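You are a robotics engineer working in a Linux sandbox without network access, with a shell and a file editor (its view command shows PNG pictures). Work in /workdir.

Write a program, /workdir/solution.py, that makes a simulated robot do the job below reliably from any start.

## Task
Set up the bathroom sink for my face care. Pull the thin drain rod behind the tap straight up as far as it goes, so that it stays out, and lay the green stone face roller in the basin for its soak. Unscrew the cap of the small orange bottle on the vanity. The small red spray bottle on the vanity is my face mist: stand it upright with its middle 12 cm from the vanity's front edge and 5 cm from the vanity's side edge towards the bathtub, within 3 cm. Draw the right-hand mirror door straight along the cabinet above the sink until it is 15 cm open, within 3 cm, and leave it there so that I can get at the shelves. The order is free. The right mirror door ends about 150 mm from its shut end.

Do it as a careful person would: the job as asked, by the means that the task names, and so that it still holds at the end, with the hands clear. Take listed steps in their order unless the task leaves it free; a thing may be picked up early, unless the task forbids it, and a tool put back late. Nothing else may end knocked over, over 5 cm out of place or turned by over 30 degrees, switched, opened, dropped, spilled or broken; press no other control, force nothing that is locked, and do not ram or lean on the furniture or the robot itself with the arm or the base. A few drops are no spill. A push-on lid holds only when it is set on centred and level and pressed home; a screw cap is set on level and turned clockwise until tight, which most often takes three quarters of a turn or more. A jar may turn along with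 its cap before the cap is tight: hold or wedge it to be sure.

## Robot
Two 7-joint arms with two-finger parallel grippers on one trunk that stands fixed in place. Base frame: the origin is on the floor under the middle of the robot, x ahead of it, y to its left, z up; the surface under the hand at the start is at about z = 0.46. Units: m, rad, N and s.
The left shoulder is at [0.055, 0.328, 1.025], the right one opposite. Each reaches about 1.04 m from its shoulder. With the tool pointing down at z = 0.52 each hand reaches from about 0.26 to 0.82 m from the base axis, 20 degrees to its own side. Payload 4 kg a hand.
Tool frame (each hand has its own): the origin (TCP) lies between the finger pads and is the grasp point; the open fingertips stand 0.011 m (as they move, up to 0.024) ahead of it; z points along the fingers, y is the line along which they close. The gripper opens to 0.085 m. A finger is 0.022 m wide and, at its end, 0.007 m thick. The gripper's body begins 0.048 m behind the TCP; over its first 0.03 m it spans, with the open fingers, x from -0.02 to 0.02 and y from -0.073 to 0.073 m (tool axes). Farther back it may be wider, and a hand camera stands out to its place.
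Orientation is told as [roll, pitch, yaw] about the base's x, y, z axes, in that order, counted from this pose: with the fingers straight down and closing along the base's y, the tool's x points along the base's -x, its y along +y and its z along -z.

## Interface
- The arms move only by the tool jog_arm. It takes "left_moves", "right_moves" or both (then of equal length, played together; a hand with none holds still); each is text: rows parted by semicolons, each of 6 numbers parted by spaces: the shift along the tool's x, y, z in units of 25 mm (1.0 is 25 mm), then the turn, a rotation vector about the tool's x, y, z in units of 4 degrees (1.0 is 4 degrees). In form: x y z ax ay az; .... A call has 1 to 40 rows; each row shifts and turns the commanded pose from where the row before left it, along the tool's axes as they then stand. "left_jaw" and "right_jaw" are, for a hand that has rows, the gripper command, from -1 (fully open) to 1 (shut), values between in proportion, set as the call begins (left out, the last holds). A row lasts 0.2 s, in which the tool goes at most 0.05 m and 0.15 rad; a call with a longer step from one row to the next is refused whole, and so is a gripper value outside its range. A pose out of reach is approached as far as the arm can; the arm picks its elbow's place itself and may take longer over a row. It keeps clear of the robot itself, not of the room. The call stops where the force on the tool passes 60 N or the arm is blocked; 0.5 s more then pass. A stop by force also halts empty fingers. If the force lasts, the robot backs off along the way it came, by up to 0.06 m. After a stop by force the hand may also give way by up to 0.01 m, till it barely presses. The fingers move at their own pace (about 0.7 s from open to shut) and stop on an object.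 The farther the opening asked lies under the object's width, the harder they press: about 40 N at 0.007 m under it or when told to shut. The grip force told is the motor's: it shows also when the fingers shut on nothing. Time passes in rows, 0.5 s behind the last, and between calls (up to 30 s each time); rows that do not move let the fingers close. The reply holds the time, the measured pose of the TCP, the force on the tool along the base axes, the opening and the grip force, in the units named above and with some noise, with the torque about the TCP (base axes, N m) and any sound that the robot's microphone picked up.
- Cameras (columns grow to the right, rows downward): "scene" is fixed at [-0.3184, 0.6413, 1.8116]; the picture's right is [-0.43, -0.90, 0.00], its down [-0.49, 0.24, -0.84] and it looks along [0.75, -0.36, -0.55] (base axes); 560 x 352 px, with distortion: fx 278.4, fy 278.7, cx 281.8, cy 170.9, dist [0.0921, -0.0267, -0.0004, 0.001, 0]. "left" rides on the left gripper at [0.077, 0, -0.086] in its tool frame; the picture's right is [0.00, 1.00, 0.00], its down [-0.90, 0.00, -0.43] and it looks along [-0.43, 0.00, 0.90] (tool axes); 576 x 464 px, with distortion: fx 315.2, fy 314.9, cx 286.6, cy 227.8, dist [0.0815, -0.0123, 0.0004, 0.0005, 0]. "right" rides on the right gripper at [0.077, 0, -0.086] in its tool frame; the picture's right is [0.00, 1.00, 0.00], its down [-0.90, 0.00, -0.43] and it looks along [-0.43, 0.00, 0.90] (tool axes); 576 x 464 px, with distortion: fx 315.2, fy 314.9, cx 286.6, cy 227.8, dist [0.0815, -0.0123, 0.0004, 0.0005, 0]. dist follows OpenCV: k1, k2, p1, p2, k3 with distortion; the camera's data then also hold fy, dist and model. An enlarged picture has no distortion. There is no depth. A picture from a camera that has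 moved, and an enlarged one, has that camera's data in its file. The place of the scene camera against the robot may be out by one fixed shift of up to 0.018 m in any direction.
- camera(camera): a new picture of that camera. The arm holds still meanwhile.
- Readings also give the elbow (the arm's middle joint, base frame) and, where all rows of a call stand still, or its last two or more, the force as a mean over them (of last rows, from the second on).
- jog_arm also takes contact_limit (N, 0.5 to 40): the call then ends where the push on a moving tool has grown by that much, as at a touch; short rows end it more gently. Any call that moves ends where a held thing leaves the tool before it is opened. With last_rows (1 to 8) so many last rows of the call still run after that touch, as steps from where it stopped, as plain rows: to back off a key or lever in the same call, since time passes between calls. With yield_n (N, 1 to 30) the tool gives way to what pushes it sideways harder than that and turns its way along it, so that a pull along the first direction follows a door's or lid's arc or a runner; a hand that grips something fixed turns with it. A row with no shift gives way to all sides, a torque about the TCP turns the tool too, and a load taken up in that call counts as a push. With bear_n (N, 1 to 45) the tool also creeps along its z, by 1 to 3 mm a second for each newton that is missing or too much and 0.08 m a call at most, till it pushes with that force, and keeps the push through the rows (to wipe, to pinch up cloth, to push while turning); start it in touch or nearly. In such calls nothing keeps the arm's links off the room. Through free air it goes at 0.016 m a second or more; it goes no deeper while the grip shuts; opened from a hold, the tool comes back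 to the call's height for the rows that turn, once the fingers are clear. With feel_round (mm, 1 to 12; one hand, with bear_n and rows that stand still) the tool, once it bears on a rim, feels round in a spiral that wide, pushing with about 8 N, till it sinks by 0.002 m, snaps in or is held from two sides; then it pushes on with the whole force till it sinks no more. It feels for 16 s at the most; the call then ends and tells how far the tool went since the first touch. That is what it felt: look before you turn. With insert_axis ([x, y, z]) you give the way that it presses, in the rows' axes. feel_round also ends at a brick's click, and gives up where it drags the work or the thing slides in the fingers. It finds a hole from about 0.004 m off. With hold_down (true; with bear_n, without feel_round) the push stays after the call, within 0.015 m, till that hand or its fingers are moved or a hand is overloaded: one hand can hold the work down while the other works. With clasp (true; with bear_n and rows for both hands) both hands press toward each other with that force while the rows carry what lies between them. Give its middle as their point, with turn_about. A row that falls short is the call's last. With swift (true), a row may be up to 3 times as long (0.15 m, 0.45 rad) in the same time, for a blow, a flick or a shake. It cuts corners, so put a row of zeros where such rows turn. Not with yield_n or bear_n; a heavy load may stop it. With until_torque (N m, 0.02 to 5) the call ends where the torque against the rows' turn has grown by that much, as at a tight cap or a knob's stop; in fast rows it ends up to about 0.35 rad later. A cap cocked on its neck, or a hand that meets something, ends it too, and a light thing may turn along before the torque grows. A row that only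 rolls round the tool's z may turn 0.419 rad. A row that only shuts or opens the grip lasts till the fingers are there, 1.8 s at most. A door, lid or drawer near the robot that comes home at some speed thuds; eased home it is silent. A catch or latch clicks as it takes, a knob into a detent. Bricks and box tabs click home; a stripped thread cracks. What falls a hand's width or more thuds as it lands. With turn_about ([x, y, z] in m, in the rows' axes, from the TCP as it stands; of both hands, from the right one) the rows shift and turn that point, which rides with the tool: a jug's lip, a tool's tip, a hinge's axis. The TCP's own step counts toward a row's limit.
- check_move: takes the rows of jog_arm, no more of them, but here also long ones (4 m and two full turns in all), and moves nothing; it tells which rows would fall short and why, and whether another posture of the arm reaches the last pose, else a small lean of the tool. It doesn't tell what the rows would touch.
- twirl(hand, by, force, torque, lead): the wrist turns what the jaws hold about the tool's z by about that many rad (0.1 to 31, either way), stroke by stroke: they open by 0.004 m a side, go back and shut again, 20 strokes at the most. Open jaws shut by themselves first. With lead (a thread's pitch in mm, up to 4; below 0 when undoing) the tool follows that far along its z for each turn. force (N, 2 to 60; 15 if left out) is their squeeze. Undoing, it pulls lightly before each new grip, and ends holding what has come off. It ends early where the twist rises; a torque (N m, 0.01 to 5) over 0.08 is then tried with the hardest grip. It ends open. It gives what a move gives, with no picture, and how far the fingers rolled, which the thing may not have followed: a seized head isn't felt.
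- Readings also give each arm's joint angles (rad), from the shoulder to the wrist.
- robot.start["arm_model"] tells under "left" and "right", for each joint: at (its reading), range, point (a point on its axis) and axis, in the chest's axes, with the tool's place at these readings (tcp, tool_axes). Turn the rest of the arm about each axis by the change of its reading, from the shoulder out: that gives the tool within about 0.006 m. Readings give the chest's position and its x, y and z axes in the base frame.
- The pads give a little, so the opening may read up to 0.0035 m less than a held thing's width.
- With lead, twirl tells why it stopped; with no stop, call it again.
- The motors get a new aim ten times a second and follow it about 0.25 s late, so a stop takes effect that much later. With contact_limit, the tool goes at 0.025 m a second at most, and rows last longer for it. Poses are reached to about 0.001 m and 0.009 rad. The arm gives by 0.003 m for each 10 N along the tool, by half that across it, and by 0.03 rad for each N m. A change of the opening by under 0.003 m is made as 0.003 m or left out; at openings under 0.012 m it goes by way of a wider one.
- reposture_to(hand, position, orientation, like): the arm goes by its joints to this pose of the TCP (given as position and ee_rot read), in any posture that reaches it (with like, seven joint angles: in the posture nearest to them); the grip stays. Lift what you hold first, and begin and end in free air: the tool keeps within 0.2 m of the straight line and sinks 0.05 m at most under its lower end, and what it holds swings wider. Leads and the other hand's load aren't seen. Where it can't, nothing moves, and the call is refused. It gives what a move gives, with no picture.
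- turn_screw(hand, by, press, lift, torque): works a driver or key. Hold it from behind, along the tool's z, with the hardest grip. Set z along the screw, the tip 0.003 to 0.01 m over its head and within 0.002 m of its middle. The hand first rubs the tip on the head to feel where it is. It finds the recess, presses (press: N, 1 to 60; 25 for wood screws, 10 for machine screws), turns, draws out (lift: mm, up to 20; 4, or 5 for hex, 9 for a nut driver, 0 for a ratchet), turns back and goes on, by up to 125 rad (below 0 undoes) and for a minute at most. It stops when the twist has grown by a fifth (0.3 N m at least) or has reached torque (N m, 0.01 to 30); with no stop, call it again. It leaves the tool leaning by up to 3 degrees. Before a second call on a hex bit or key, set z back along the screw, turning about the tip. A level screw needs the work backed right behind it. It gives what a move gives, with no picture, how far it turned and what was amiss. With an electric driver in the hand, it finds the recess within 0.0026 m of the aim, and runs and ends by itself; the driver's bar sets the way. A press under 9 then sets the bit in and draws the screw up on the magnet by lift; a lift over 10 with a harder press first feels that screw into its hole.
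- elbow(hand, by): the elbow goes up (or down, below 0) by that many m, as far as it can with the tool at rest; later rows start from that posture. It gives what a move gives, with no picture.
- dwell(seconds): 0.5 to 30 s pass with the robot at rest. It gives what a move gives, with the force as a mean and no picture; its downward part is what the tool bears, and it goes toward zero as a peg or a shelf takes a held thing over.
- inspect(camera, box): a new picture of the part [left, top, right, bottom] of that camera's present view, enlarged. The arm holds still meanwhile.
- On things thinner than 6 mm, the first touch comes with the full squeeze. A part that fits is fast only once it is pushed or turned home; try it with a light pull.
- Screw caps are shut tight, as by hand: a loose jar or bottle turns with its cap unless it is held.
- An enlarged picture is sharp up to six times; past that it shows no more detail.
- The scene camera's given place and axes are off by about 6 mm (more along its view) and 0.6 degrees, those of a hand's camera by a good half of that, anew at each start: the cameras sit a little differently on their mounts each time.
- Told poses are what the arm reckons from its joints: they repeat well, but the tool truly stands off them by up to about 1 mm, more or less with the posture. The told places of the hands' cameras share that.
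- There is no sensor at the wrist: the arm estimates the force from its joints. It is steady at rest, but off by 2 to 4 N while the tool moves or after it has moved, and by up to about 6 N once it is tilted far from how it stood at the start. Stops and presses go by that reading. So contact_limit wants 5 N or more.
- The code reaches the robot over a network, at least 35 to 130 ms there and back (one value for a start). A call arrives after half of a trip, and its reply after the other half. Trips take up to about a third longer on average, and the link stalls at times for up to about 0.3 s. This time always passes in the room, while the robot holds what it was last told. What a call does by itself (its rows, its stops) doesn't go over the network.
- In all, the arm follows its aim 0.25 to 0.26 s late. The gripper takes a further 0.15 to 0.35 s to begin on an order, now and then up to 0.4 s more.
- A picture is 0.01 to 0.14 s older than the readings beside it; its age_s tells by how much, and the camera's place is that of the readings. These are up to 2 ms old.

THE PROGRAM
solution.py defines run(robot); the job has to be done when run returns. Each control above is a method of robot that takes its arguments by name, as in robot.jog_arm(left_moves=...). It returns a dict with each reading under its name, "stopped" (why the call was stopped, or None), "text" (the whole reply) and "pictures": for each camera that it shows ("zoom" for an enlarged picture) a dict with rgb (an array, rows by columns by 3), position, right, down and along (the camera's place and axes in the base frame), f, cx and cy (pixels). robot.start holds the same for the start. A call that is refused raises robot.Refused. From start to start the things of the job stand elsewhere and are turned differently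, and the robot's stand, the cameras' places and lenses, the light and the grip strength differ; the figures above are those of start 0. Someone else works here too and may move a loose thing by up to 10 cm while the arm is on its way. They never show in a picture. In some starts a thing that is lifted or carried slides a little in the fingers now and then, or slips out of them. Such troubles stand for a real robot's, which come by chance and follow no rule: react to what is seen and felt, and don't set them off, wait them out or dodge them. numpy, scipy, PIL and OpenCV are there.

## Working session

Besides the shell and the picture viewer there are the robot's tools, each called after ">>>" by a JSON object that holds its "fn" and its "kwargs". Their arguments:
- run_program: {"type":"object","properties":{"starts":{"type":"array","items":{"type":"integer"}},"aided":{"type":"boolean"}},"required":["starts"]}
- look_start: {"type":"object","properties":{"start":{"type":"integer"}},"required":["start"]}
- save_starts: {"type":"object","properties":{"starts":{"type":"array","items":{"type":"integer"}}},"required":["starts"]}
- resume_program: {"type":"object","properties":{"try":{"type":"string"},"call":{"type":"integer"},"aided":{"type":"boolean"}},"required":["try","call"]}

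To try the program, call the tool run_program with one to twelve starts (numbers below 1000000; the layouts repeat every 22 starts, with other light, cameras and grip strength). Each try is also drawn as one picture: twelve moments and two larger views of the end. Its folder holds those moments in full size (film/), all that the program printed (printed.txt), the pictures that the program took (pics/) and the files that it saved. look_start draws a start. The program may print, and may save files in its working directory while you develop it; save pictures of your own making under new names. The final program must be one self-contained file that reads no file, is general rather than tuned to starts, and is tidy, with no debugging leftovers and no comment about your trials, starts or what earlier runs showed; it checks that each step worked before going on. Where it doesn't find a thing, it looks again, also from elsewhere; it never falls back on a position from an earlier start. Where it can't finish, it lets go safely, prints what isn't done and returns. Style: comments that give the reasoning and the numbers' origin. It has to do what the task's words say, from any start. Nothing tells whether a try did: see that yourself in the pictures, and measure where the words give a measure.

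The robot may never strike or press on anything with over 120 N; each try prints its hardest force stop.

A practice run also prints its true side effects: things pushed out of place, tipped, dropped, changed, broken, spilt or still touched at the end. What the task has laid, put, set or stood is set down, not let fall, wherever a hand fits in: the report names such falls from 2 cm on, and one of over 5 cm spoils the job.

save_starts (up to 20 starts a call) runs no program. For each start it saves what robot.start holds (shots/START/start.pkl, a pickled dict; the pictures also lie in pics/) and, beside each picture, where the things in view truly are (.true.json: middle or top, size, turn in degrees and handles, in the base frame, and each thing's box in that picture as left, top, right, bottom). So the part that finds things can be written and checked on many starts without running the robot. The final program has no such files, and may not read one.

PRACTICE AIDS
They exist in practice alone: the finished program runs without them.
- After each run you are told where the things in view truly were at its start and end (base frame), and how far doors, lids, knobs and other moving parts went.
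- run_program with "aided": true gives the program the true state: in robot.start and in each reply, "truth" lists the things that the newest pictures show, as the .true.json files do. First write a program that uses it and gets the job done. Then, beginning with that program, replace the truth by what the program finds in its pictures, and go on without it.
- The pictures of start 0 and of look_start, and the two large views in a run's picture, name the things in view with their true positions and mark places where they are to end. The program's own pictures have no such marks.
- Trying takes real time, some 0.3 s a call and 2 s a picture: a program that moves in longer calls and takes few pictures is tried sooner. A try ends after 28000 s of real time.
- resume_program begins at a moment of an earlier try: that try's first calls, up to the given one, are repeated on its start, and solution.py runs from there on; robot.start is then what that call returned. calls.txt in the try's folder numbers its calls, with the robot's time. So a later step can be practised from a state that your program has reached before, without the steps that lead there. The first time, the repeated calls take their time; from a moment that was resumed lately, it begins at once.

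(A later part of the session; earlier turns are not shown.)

View /workdir/v/m.png

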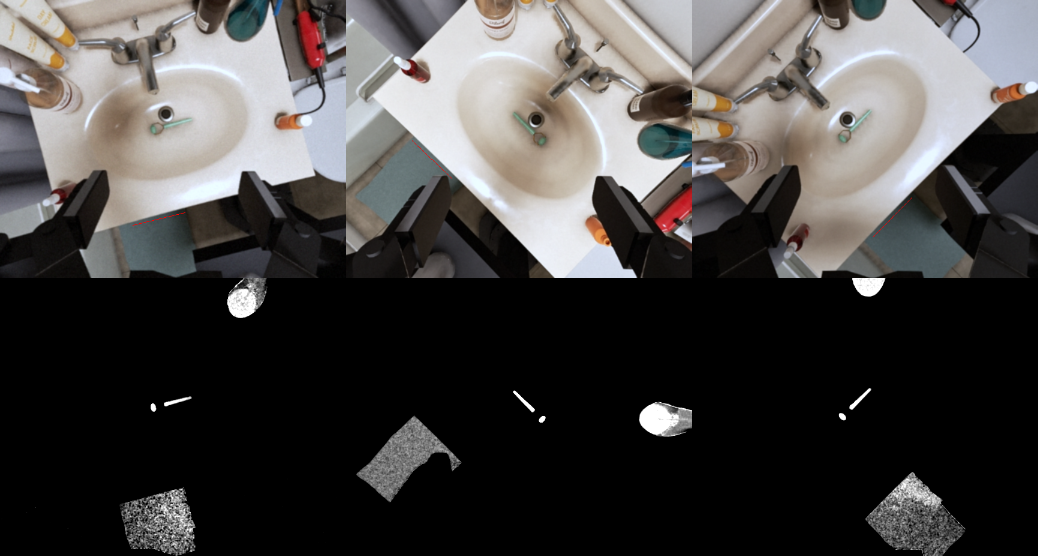

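```bash
cd /workdir && ls && wc -l src/*.py
```

```text
build.sh
data.py
dev_aid.py
dev_rep.py
dev_run.py
geo.py
good_034.py
good_038.py
mont.py
old_f_job.py
pics
runs
shots
sim2.sh
sol.py
sol_015.py
sol_bg.py
sol_old.py
solution.py
src
src_034
src_038
start0
t_b.py
t_b2.py
t_bar.py
t_bot.py
t_cap.py
t_cap13.py
t_coarse.py
t_edges.py
t_fit.py
t_grip.py
t_grip2.py
t_hsv.py
t_hue.py
t_job.py
t_look.py
t_m3.py
t_neck.py
t_ns.py
t_o.py
t_r2.py
t_r3.py
t_r4.py
t_r5.py
t_r6.py
t_rep.py
t_side.py
t_sim.py
t_simbg.py
t_van.py
t_van2.py
t_wire.py
truth.py
v
x_head.py
x_run.py
xlib.py
   90 src/a_head.py
  123 src/b_geo.py
  396 src/c_see.py
  321 src/d_plan.py
  189 src/e_move.py
  697 src/f_job.py
   28 src/g_run.py
   11 src/y_debug.py
 1855 total
```

```bash
cd /workdir && cat src/a_head.py src/b_geo.py
```

```text
"""Set up a bathroom sink for face care with a two-armed robot.

The program finds the vanity in the pictures and then works in its frame: the
origin is on the floor under the drain, x points at the wall, y at the bathtub,
z up.  Sizes and places of the fixtures in that frame were measured from
pictures; the loose things are looked for anew before each grasp.  Each step is
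planned on a sphere model of the arms against a box-and-cylinder model of the
room, and is checked by grip width, force or a picture before the next begins.
Units are m, rad and N unless a name or comment says degrees.
"""
from collections import namedtuple
from contextlib import suppress
from itertools import cycle, islice, product

import cv2
import numpy as np
from scipy.ndimage import map_coordinates
from scipy.optimize import least_squares
from scipy.spatial.transform import Rotation

HANDS = ("left", "right")
SIDEWAYS, UP = np.array([0.0, 1.0, 0.0]), np.array([0.0, 0.0, 1.0])

# --- The fixtures, in the vanity's frame ---
TOP = 0.829                                     # height of the vanity's top
FRONT, BACK, RACK_SIDE, TUB_SIDE = -0.24, 0.248, -0.315, 0.323      # its edges
BASIN_MIDDLE, BASIN_HALF = np.array([-0.033, 0.0]), np.array([0.133, 0.2])
BASIN_FLOOR = 0.706
KNOB = np.array([0.201, 0.013, 0.885])          # the drain rod's knob, pushed in
KNOB_WIDTH, ROD_WIDTH, ROD_TRAVEL = 0.011, 0.0025, 0.02
HANDLE = np.array([0.155, 0.063, 1.447])        # the right door's handle, door shut
HANDLE_WIDTH, HANDLE_DEPTH = 0.012, 0.014
MIRROR = HANDLE[0] + HANDLE_DEPTH / 2

# --- The loose things ---
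# Outlines of round things: (radius, height over the foot).  The two small
# bottles have the same body.
BOTTLE_RADIUS = 0.017
BOTTLE_BODY = [(0.015, 0.0), (BOTTLE_RADIUS, 0.003), (BOTTLE_RADIUS, 0.057), (0.0145, 0.065)]
BOTTLE_SHOULDER = BOTTLE_BODY[-2:] + [(0.009, 0.069)]
BOTTLE_NECK = [(0.008, 0.069), (0.008, 0.081)]
CAP_RADIUS, CAP_FOOT, CAP_HEIGHT = 0.0115, 0.071, 0.015
CAP = [(CAP_RADIUS, CAP_FOOT), (CAP_RADIUS, CAP_FOOT + CAP_HEIGHT)]
SPRAY_HEAD = [(0.009, 0.069), (0.009, 0.081), (0.007, 0.098)]
ROLLER_LENGTH, ROLLER_THICKNESS = 0.134, 0.012      # the thickness is its handle's

# What the arms keep clear of.  Boxes: x from, to, y from, to, z from, to.
ROOM_BOXES = {
    "vanity doors": (-0.28, 0.3, -0.3, 0.3, 0.0, 0.69),
    "splash back": (BACK, 0.4, RACK_SIDE, TUB_SIDE, 0.0, 0.925),
    "wall": (0.268, 1.0, -2.0, 2.0, 0.0, 3.0),
    "cabinet": (MIRROR, 0.4, -0.215, 0.425, 1.305, 3.0),
    "cabinet sill": (0.14, 0.4, -0.215, 0.425, 1.305, 1.34),
    "handle": (0.148, 0.17, 0.055, 0.35, 1.415, 1.48),      # all along its way
    "tap plate": (0.14, 0.195, -0.07, 0.095, 0.8, 0.85),
    "spout": (0.033, 0.145, -0.001, 0.027, 0.86, 0.905),
    "spout foot": (0.14, 0.18, -0.003, 0.029, 0.8, 0.88),
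    "cold lever": (0.16, 0.18, -0.112, -0.04, 0.88, 0.922),
    "hot lever": (0.16, 0.18, 0.066, 0.142, 0.88, 0.922),
    "tubes": (0.17, 0.25, 0.15, 0.27, 0.8, 1.01),
    "sprayer head": (0.1, 0.2, -0.27, -0.205, 0.93, 1.03),
    "plugs and leads": (0.2, 0.3, -0.4, -0.13, 0.85, 1.2),
    "rack": (0.01, 0.4, -1.2, -0.39, 0.0, 1.7),
    "curling iron": (-0.06, 0.3, -0.41, -0.325, 0.0, 0.872),
    "curtain, low": (-0.17, 0.4, 0.365, 0.75, 0.0, 1.0),
    "curtain, middle": (-0.13, 0.4, 0.39, 0.75, 1.0, 1.4),
    "curtain, high": (-0.1, 0.4, 0.42, 0.75, 1.4, 3.0),
    "tub and toilet": (-2.0, 1.0, -2.0, 2.0, 0.0, 0.6),
    "curtain rail": (-2.0, 1.0, -2.0, 2.0, 1.85, 3.0),
    "rear wall": (-2.0, -1.2, -2.0, 2.0, 0.0, 3.0),
    "towels": (-2.0, -1.11, -0.75, 0.42, 0.0, 1.11),
    "wall shelf": (-2.0, -1.03, -0.93, 0.55, 1.51, 3.0),
    "tub shelf": (-2.0, -1.11, 0.63, 1.05, 1.33, 1.5),
    "far wall": (-2.0, 1.0, -2.0, -1.25, 0.0, 3.0),
}
# Upright cylinders: x, y, radius, z from, to.
ROOM_CYLINDERS = {
    "cold valve": (0.168, -0.04, 0.023, 0.8, 0.897),
    "hot valve": (0.168, 0.066, 0.023, 0.8, 0.897),
    "soap": (0.1, 0.228, 0.039, 0.8, 0.955),
    "soap neck": (0.1, 0.228, 0.016, 0.8, 1.01),
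    "soap nozzle": (0.088, 0.214, 0.028, 0.98, 1.01),
    "lotion": (0.159, 0.285, 0.035, 0.8, 1.062),
    "beard wash": (0.192, -0.158, 0.03, 0.8, 1.01),
    "sprayer": (0.155, -0.238, 0.042, 0.8, 0.95),
}
# The robot's own beam, mast and head, in the base frame.
BODY_BOXES = np.array([(-0.09, 0.19, -0.46, 0.46, 0.0, 0.745),
                       (-0.075, -0.005, -0.035, 0.035, 0.0, 1.55),
                       (-0.11, 0.11, -0.1, 0.1, 1.48, 1.64)])


# -------------------------------------------------------------- geometry ----

def about_z(angle):
    return Rotation.from_rotvec(angle * UP).as_matrix()


def pose(place, axes):
    """A 4 x 4 pose from a place and the axes as columns."""
    matrix = np.eye(4)
    matrix[:3, :3], matrix[:3, 3] = axes, place
    return matrix


def level_pose(x, y, turn):
    return pose([x, y, 0.0], about_z(turn))


def moved(frame, points):
    return np.asarray(points, float) @ frame[:3, :3].T + frame[:3, 3]


def heading_of(direction):
    return np.degrees(np.arctan2(direction[1], direction[0]))


def degrees_between(a, b):
    """The shorter turn from heading a to heading b."""
    return (b - a + 180) % 360 - 180


def spot_of(place):
    return place[:3, 3]


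def shifted(tool, shift):
    result = np.array(tool)
    result[..., :3, 3] += shift
    return result


def backed(tool, distance):
    """The pose drawn back along the fingers."""
    return shifted(tool, -distance * tool[:3, 2])


def swung(tool, point, degrees):
    """The pose turned about the vertical through a point, anticlockwise from above."""
    turn = about_z(np.radians(degrees))
    return pose(point + turn @ (tool[:3, 3] - point), turn @ tool[:3, :3])


def rolled(tool, degrees):
    return swung(tool, tool[:3, 3], degrees)


def aimed(heading, dip, camera_up=True):
    """Tool axes with the fingers pointing along a heading and dip degrees down.

    The fingers close level; the camera (tool x) lies above or below them.
    """
    heading, dip = np.radians([heading, dip])
    ahead = np.array([np.cos(heading), np.sin(heading), 0.0])
    z = ahead * np.cos(dip) - UP * np.sin(dip)
    x = (ahead * np.sin(dip) + UP * np.cos(dip)) * (1 if camera_up else -1)
    return np.column_stack([x, np.cross(z, x), z])


def gap_between(start, end):
    """The shift and the rotation vector, in the outer frame, from poses to poses."""
    turn = Rotation.from_matrix(end[..., :3, :3] @ np.swapaxes(start[..., :3, :3], -1, -2))
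    return end[..., :3, 3] - start[..., :3, 3], turn.as_rotvec()


def straight_way(start, end, step, turn_step):
    """Evenly spaced poses from just after start to end."""
    shift, turn = gap_between(start, end)
    count = max(1, int(np.ceil(max(np.linalg.norm(shift, axis=-1).max() / step,
                                   np.linalg.norm(turn, axis=-1).max() / turn_step) - 1e-6)))
    way = []
    for share in np.arange(1, count + 1) / count:
        between = shifted(start, share * shift)
        between[..., :3, :3] = Rotation.from_rotvec(share * turn).as_matrix() @ start[..., :3, :3]
        way.append(between)
    return way


def box_distances(points, boxes):
    """Signed distances (..., boxes) of points from boxes."""
    return _solid_distance([np.maximum(boxes[:, 2 * k] - points[..., k, None],
                                       points[..., k, None] - boxes[:, 2 * k + 1])
                            for k in range(3)])


def cylinder_distances(points, cylinders):
    x, y, radius, foot, top = cylinders.T
    return _solid_distance([np.hypot(points[..., 0, None] - x, points[..., 1, None] - y) - radius,
                            np.maximum(foot - points[..., 2, None], points[..., 2, None] - top)])


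def _solid_distance(beyond):
    outside = np.sqrt(sum(np.maximum(part, 0) ** 2 for part in beyond))
    return outside + np.minimum(np.maximum.reduce(beyond), 0)


def basin_radius(points):
    """0 at the basin's middle, 1 on its rim."""
    return np.linalg.norm((np.asarray(points)[..., :2] - BASIN_MIDDLE) / BASIN_HALF, axis=-1)


def surface_height(points):
    """The height of the top, or of the basin's wall where that is least steep (at the front)."""
    return np.minimum(BASIN_FLOOR + (TOP - BASIN_FLOOR) * basin_radius(points) ** 2.5, TOP)


def vanity_distance(points):
    """Distance from the vanity: a block with half an ellipsoid taken out of it."""
    block = box_distances(points, np.array([(FRONT, 0.4, RACK_SIDE, TUB_SIDE, 0.0, TOP)]))[..., 0]
    depth = TOP - BASIN_FLOOR
    below = np.maximum(TOP - points[..., 2], 0) / depth
    hollow = (1 - np.hypot(basin_radius(points), below)) * depth
    return np.where(hollow > 0, np.hypot(hollow, np.maximum(block, 0)), np.maximum(block, hollow))
```

```bash
cd /workdir && cat src/c_see.py
```

```text
# ---------------------------------------------------------------- seeing ----

class View:
    """A picture with its lens and the camera's place in the base frame."""

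    def __init__(self, picture):
        self.focal = np.array([picture["f"], picture.get("fy", picture["f"])])
        self.centre = np.array([picture["cx"], picture["cy"]])
        self.dist = np.zeros(5) if picture.get("dist") is None else np.array(picture["dist"])
        rgb = np.asarray(picture["rgb"], np.float32) / 255
        self.rgb = cv2.GaussianBlur(rgb, (0, 0), 0.7)       # against the grain
        self.grey = self.rgb.mean(axis=2)
        self.place = np.asarray(picture["position"], float)
        self.axes = np.column_stack([picture[k] for k in ("right", "down", "along")])
        self.mount = np.zeros(6)    # the camera's shift and turn on its mount
        self.frame = np.eye(4)      # the frame in which points are given

    @property
    def eye(self):
        """The camera's place in the frame in which points are given."""
        return moved(np.linalg.inv(self.frame), self.place)

    def pixels(self, points, frame=None, mount=None):
        """Where points show; those behind the camera go far outside the picture."""
        frame = self.frame if frame is None else frame
        mount = self.mount if mount is None else mount
        seen = (moved(frame, points) - self.place) @ self.axes - mount[:3]
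        seen = seen @ Rotation.from_rotvec(mount[3:]).as_matrix()
        flat = np.clip(seen[..., :2] / np.maximum(seen[..., 2:], 1e-6), -30, 30)
        k1, k2, p1, p2, k3 = self.dist
        # The lens's polynomial holds only as far as the picture's corners.
        square = np.minimum((flat ** 2).sum(axis=-1, keepdims=True), 1.5)
        scale = 1 + square * (k1 + square * (k2 + square * k3)) + 2 * flat @ [[p2], [p1]]
        return (flat * scale + square * [p2, p1]) * self.focal + self.centre

    def balanced(self):
        """The picture with the light's cast taken out: its bright part is the cream top."""
        low, high = np.percentile(self.grey, [60, 90])
        white = np.median(self.rgb[(self.grey >= low) & (self.grey <= high)], axis=0) + 0.01
        return np.float32(self.rgb * white.mean() / white)

    def looks_down_on(self, points):
        """Which points of the top are seen so near and steep that a pixel spans under 0.003."""
        offset = self.eye - points
        return (offset ** 2).sum(axis=-1) < 0.003 * self.focal[0] * offset[..., 2]

    def from_above(self, field, xs, ys, height):
        """A field of the picture laid out on a level grid; NaN where not in view."""
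        grid = np.stack(np.meshgrid(xs, ys, [height], indexing="ij"), axis=-1)[:, :, 0]
        spots = self.pixels(grid).astype(np.float32)
        return cv2.remap(field.astype(np.float32), spots, None, cv2.INTER_LINEAR,
                         borderValue=np.nan)


def ramp(value, low, high):
    """0 at low, 1 at high, straight between them."""
    return np.clip((value - low) / (high - low), 0, 1)


def sample(field, spots):
    return map_coordinates(field, [spots[..., 1], spots[..., 0]], order=1, cval=np.nan)


def trace_edges(field, corners, sides, reach):
    """Find the field's steepest fall within reach pixels of an outline.

    sides lists pairs of corners, with the inside on the right of each as the
    picture shows it; None takes the corners' convex hull.  Returns for each
    point found its two corners, its share between them, the outward normal
    and the place; and the number of points that were in view.
    """
    if sides is None:
        hull = cv2.convexHull(corners.astype(np.float32), returnPoints=False).ravel()
        sides = np.column_stack([hull, np.roll(hull, -1)])
    first, second = np.asarray(sides).T
    along = corners[second] - corners[first]
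    length = np.maximum(np.linalg.norm(along, axis=1), 1e-6)
    ends = np.cumsum(length)
    marks = np.arange(0.5, ends[-1], max(1.5, ends[-1] / 400))
    k = np.searchsorted(ends, marks)
    share = (1 - (ends[k] - marks) / length[k])[:, None]
    normal = along[k][:, ::-1] * [1, -1] / length[k, None]
    base = corners[first[k]] + share * along[k]
    steps = np.arange(-reach - 1.5, reach + 1.6, 0.5)
    profile = sample(field, base[:, None] + steps[:, None] * normal[:, None])
    in_view = np.isfinite(profile).all(axis=1)
    fall = np.nan_to_num(profile[:, :-4] - profile[:, 4:])      # over two pixels
    peak = fall[:, 1:-1].argmax(axis=1) + 1
    before, at, after = (fall[np.arange(len(k)), peak + d] for d in (-1, 0, 1))
    between = np.clip((after - before) / np.maximum(2 * (2 * at - before - after), 1e-6), -1, 1)
    place = base + (steps[peak + 2] + 0.5 * between)[:, None] * normal
    good = in_view & (at > 0.1)     # the grain's falls stay under 0.05
    return (first[k][good], second[k][good], share[good], normal[good], place[good]), in_view.sum()


def fit_outlines(outlines, guess, spread, reaches=(8, 4, 2.5)):
    """Fit parameters so that a model's outlines lie on the pictures' edges.

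    outlines(parameters) lists (field, corners, sides) as trace_edges takes them;
    spread is how far each parameter may be from the guess.  Returns the
    parameters and the part of the visible outline that lies on an edge.
    """
    guess, spread = np.asarray(guess, float), np.asarray(spread, float)
    change = np.zeros(len(guess))
    for reach in reaches:
        traced = [trace_edges(*outline, reach) for outline in outlines(guess + change * spread)]

        def misses(trial):
            return np.concatenate([((place - px[i] * (1 - t) - px[j] * t) * normal).sum(axis=1)
                                   for ((i, j, t, normal, place), _), (_, px, _)
                                   in zip(traced, outlines(guess + trial * spread))])

        def costs(trial):
            """Misses far beyond the scale belong to other edges and count little (Cauchy's loss)."""
            scale = max(1.0, reach / 4)
            scaled = misses(trial) / scale
            # Neighbouring points err alike, so the guess counts double against them.
            return np.r_[np.sign(scaled) * np.sqrt(np.log1p(scaled ** 2)) * scale, 2 * trial]

        change = least_squares(costs, change).x
    on_edge = (np.abs(misses(change)) < 1.5).sum()
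    return guess + change * spread, on_edge / max(sum(count for _, count in traced), 30)


def find_vanity(views):
    """The vanity's frame to a few cm, and how well it matches (0 to 1).

    Its top is a bright, warm rectangle with darker things beyond its front and
    side edges.  That pattern is tried at every place and turn on a 1 cm grid.
    """
    cell = 0.01
    xs, ys = np.arange(-0.5, 1.7, cell), np.arange(-1.5, 1.5, cell)
    maps = []
    for view in views:
        red, green, blue = view.rgb.transpose(2, 0, 1)
        warmth = (red - blue) / (red + blue + 0.05)
        bright = view.grey / max(np.percentile(view.grey, 97), 0.3)
        cream = ramp(bright, 0.5, 0.8) * ramp(warmth, 0.0, 0.04) * ramp(warmth, 0.45, 0.3)
        maps.append(np.nan_to_num(view.from_above(cream, xs, ys, TOP)))
    cream = np.max(maps, axis=0)    # what one camera has hidden, another may see
    near = np.stack(np.meshgrid(*2 * [np.arange(-50, 51) * cell], indexing="ij"), axis=-1)
    best = (-1.0, None)
    for turn in np.radians(np.arange(-180, 180, 3)):
        axes = about_z(turn)[:2, :2]
        x, y = np.moveaxis(near @ axes, -1, 0)
        beyond = np.maximum.reduce([FRONT - x, RACK_SIDE - y, y - TUB_SIDE])
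        free = x < 0.08     # bottles and the tap stand farther back
        inside = (free & (beyond < 0)) * (1.0 + 2.0 * (beyond > -0.06))
        outside = free & (beyond > 0) & (beyond < 0.07)
        score = cv2.filter2D(cream, -1, inside / inside.sum() - outside / outside.sum(),
                             borderType=cv2.BORDER_CONSTANT)
        robot_x = -(xs[:, None] * axes[0, 0] + ys[None, :] * axes[1, 0])
        score[robot_x > FRONT - 0.1] = -1       # the robot stands before the front edge
        i, j = np.unravel_index(score.argmax(), score.shape)
        if score[i, j] > best[0]:
            best = (score[i, j], np.array([xs[i], ys[j], turn]))
    return best[1], best[0]


def finger_outlines(view, tool, width, mount):
    """The outlines of the two finger pads, which are dark before a bright ground.

    tool is the hand's pose in the base frame.  A pad is 0.022 wide and 0.007
    thick; the sides stop 0.002 short of its rounded corners.
    """
    tip, face = tip_lead(width), width / 2
    corners = np.array([(0.0107, face + 0.006, tip - 0.0003), (0.0107, face + 0.001, tip - 0.0003),
                        (0.009, face, tip), (-0.009, face, tip),
                        (-0.011, face, tip - 0.003), (-0.011, face, tip - 0.025)])
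    sides = np.array([(0, 1), (2, 3), (4, 5)])
    return [(-view.grey, view.pixels(corners * [1, sign, 1], tool, mount), sides[:, ::-sign])
            for sign in (-1, 1)]


def top_outline(view, frame, mount):
    """The side and front edges of the vanity's top, as far as no bottles hide them."""
    corners = np.array([(0.08, RACK_SIDE, TOP), (FRONT, RACK_SIDE, TOP),
                        (FRONT, TUB_SIDE, TOP), (0.0, TUB_SIDE, TOP)])
    # In short pieces, since the lens bends straight edges.
    points = np.vstack([np.linspace(a, b, 16, endpoint=False) for a, b in zip(corners, corners[1:])])
    return view.grey, view.pixels(points, frame, mount), [(k, k + 1) for k in range(47)]


# A hand camera sits off its told place by some 3 mm and 0.35 degrees in all.
MOUNT_SPREAD = np.array(3 * [0.003] + 3 * [0.004])


def fit_mount(view, tool, width):
    """A hand camera's shift on its mount, from where the fingers show."""
    return fit_outlines(lambda mount: finger_outlines(view, tool, width, mount),
                        np.zeros(6), MOUNT_SPREAD, reaches=(20, 8, 3))


def fit_vanity(shots, place, mount):
    """The vanity's place and the camera's mount together, from views of one hand.

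    shots lists (view, tool, width).  Views from two sides tell the camera's turn
    on its mount from the vanity's place; the fingers tell its shift.
    """
    place, _ = fit_outlines(
        lambda p: [top_outline(view, level_pose(*p), mount) for view, _, _ in shots],
        place, (0.03, 0.03, 0.1), reaches=(35, 15, 6))

    def outlines(p):
        return [outline for view, tool, width in shots for outline in
                [top_outline(view, level_pose(*p[:3]), p[3:])]
                + finger_outlines(view, tool, width, p[3:])]

    both, share = fit_outlines(outlines, np.r_[place, mount], np.r_[0.01, 0.01, 0.02, MOUNT_SPREAD],
                               reaches=(5, 3))
    return both[:3], both[3:], share


def colour_field(rgb, colour):
    """How much each pixel has a thing's colour (0 to 1), whatever the light."""
    hue, saturation, value = cv2.cvtColor(rgb, cv2.COLOR_RGB2HSV).transpose(2, 0, 1)
    middle, half, pale, full = COLOURS[colour]
    off = np.abs((hue - middle + 180) % 360 - 180)
    return ramp(off, 1.5 * half, half) * ramp(saturation, pale, full) * ramp(value, 0.06, 0.14)


# Hue and its half width in degrees; the saturation from which it counts, and fully.
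COLOURS = {"orange": (20, 6, 0.4, 0.65), "red": (2, 11, 0.3, 0.55), "green": (142, 38, 0.07, 0.17)}


def round_points(foot, outline):
    """Points on the rings of an upright round thing."""
    angles = np.linspace(0, 2 * np.pi, 24, endpoint=False)
    ring = np.column_stack([np.cos(angles), np.sin(angles), 0 * angles])
    return np.concatenate([foot + radius * ring + height * UP for radius, height in outline])


def top_grid(cell):
    """A grid over the vanity's top: its x values, y values and points."""
    xs = np.arange(FRONT - 0.03, BACK, cell)
    ys = np.arange(RACK_SIDE - 0.03, TUB_SIDE + 0.03, cell)
    return xs, ys, np.stack(np.meshgrid(xs, ys, [TOP], indexing="ij"), axis=-1)[:, :, 0]


def edge_room(points):
    """How far points lie inside the top's front and side edges."""
    x, y = np.asarray(points)[..., 0], np.asarray(points)[..., 1]
    return np.minimum.reduce([x - FRONT, y - RACK_SIDE, TUB_SIDE - y])


def may_lie_at(points, around, size):
    """Which points of the top a loose thing may cover, whose ends lie size from its middle.

    They are free of the fixtures and the standing clutter and, if the thing was last
    seen around a point, not much farther from it than the 0.1 m that someone may move it.
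    """
    result = edge_room(points) > -size / 3
    if around is not None:
        result &= np.linalg.norm((points - around)[..., :2], axis=-1) < 0.13 + size
    above = points[result] + 0.01 * UP
    result[result] = (0.005 if size else 0.012) < np.minimum(
        box_distances(above, np.array(list(ROOM_BOXES.values()))).min(axis=-1),
        cylinder_distances(above, np.array(list(ROOM_CYLINDERS.values()))).min(axis=-1))
    return result


def bottle_candidates(views, fields, around):
    """Up to three places on the top that have the colour at a bottle's upper part and none beside it."""
    grid = top_grid(0.004)[2]
    grid = grid[may_lie_at(grid, around, 0.0) & (basin_radius(grid) > 0.9)]
    scores = []
    for view, field in zip(views, fields):
        towards = (view.eye - grid) * [1, 1, 0]
        towards /= np.maximum(np.linalg.norm(towards, axis=-1, keepdims=True), 1e-6)

        def mean(radius, angles, heights):
            """The field's mean on rings round the axis; angle 0 faces the camera."""
            return np.mean([sample(field, view.pixels(
                grid + radius * towards @ about_z(np.radians(angle)) + height * UP))
                for angle in angles for height in heights], axis=0)

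        scores.append(view.looks_down_on(grid) * np.nan_to_num(
            mean(0.014, (-80, -40, 0, 40, 80), (0.035, 0.055, 0.062)) - mean(0.004, (-90, 90), (0.085,)) / 2
            - mean(0.024, (-90, 90, -135, 135, 180), (0.062,))))
    score, places = np.max(scores, axis=0), []
    while len(places) < 3 and score.max(initial=0) > 0.25:
        places.append(grid[score.argmax()])
        score[np.linalg.norm(grid - places[-1], axis=1) < 0.025] = 0
    return places


def bottle_parts(view, field, foot, head):
    """The field's values on a rim round a bottle's shoulder, on its body, its shoulder and its head."""
    rim = [(radius + 0.005, height) for radius, height in BOTTLE_SHOULDER]
    hulls = [cv2.convexHull(np.float32(view.pixels(round_points(foot, part))))
             for part in (rim, BOTTLE_BODY, BOTTLE_SHOULDER, head)]
    low, high = (np.clip(end(np.vstack(hulls), axis=(0, 1)).astype(int) + spare, 0, field.shape[::-1])
                 for end, spare in ((np.min, 0), (np.max, 2)))
    field = field[low[1]:high[1], low[0]:high[0]]
    parts = np.zeros(field.shape, np.uint8)
    for number, hull in enumerate(hulls if field.size else [], 1):     # each hides those before it
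        cv2.fillConvexPoly(parts, np.int32(16 * (hull - low)), number, shift=4)
    return [field[parts == number] for number in range(1, 5)]


def find_bottle(views, colour, head, around=None):
    """The pose at the foot of the small upright bottle of that colour, or None.

    The bottle's shoulder always shows in full colour, while labels and gleams make
    the body pale in places.  So its outline is shifted till it takes in the most
    colour, with pale pixels counting against it on the shoulder alone.
    """
    fields, found = [colour_field(view.rgb, colour) for view in views], []
    bare = head is BOTTLE_NECK      # the neck has the bottle's colour; the other heads are white

    def gain(foot):
        parts = [bottle_parts(view, field, foot, head) for view, field in zip(views, fields)]
        return sum(0.5 * (body - 0.15).sum() + (shoulder - 0.5).sum() + bare * (top - 0.3).sum()
                   for _, body, shoulder, top in parts)

    for foot in bottle_candidates(views, fields, around):
        # The depth is the least sure, so the steps go along and across the line of sight.
        sight = about_z(np.radians(heading_of(foot - views[0].eye)))
        steps = np.array(list(product((0, -1.5, 1.5), (0, -1, 1), (0,)))) @ sight.T
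        for size in 2 * [0.004] + 2 * [0.002] + [0.001, 0.001, 0.0005]:
            foot = max(foot + size * steps, key=gain)
        if not may_lie_at(foot[None], None, 0.0)[0]:
            continue
        for view, field in zip(views, fields):
            rim, body, shoulder, top = (part.mean() if len(part) > 10 else np.nan
                                        for part in bottle_parts(view, field, foot, head))
            if DEBUG > 1: print('   bottle', colour, foot.round(3), np.round([rim, body, shoulder, top], 2))
            found.append((shoulder - rim - (0 if bare else top), foot))
    match, foot = max((entry for entry in found if entry[0] > 0.58), key=lambda entry: entry[0], default=(0, None))
    if DEBUG: find_bottle.match = match
    return pose(foot, np.eye(3)) if match else None


def green_patches(view, height, around):
    """Yield the points (x, y) of green patches of the roller's area that lie on the top."""
    cell = 0.0015
    xs, ys, grid = top_grid(cell)
    colour, light = (view.from_above(field, xs, ys, height + 0.007)
                     for field in (colour_field(view.balanced(), "green"), view.rgb[..., 1]))
    stone = (colour > 0.5) & (light > 0.1) & may_lie_at(grid, around, ROLLER_LENGTH / 2)
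    # The bath mat is green, too, but darker and beyond the edge.  Either test may cut off
    # a part of the roller, in the hand's shadow or over the edge, so each is tried by itself.
    for green in map(np.uint8, (stone, stone & (light > 0.25), stone & (edge_room(grid) > 0.004))):
        for operation in (cv2.MORPH_CLOSE, cv2.MORPH_OPEN):     # fill in gleams, drop specks
            green = cv2.morphologyEx(green, operation, np.ones((3, 3), np.uint8))
        # Widening by 0.015 bridges the brass yoke between handle and head.
        count, labels = cv2.connectedComponents(cv2.dilate(green, np.ones((21, 21), np.uint8)))
        for label in range(1, count):
            points = grid[(labels == label) & (green > 0)][:, :2]
            if 0.0006 < len(points) * cell ** 2 < 0.0022:       # the stone covers 0.0012
                yield points


def find_roller(views, height=TOP, around=None):
    """The pose under the roller's middle, with x towards its head, or None.

    height is that of the surface on which it is thought to lie.
    """
    found = []
    for points in (points for view in views for points in green_patches(view, height, around)):
        middle = points.mean(axis=0)
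        axes = np.linalg.svd(points - middle, full_matrices=False)[2]
        along, across = ((points - middle) @ axes.T).T
        low, high = along.min(), along.max()
        # The head is 0.028 wide and the handle's end 0.009.
        flare = np.ptp(across[along > high - 0.02]) - np.ptp(across[along < low + 0.02])
        misfit = abs(high - low - ROLLER_LENGTH)
        if DEBUG > 1: print('   roller', round(high - low, 3), round(np.ptp(across), 3), len(points), round(flare, 4))
        middle += (low + high) / 2 * axes[0]
        if misfit < 0.02 and np.ptp(across) < 0.045 and abs(flare) > 0.006 and edge_room(middle) > 0:
            turn = np.arctan2(axes[0, 1], axes[0, 0]) + (0 if flare > 0 else np.pi)
            found.append((misfit, pose([*middle, height], about_z(turn))))
    return min(found, key=lambda entry: entry[0])[1] if found else None


def find_upright_bar(view, near, size, sign, reach):
    """The y of an upright bar, or None.

    It is looked for within reach on either side of near, as a strip of that size
    (width, height) that is brighter (sign 1) or darker (-1) than both its sides.
    """
    width, height = size
    ys, zs = np.arange(-reach, reach, 0.0005), np.linspace(-height / 2, height / 2, 20)
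    grid = near + np.stack(np.meshgrid([0.0], ys, zs, indexing="ij"), axis=-1)[0]

    def light(offsets):
        return sign * np.log(0.05 + np.mean(
            [sample(view.grey, view.pixels(grid + [0.0, offset, 0.0])) for offset in offsets], axis=0))

    inner, outer = np.linspace(0, 0.35 * width, 4), width / 2 + np.linspace(0.0007, 0.003, 4)
    contrast = np.minimum(*(light(side * inner) - light(side * outer) for side in (-1, 1)))
    score = np.nan_to_num(contrast).clip(-0.4, 0.4).mean(axis=1)
    if DEBUG: print('   bar', round(score.max(), 3), 'at', round(ys[score.argmax()] * 1000, 1), 'rival', round(score[np.abs(ys - ys[score.argmax()]) > 0.006].max(), 3))
    return near[1] + ys[score.argmax()] if score.max() > 0.06 else None
```

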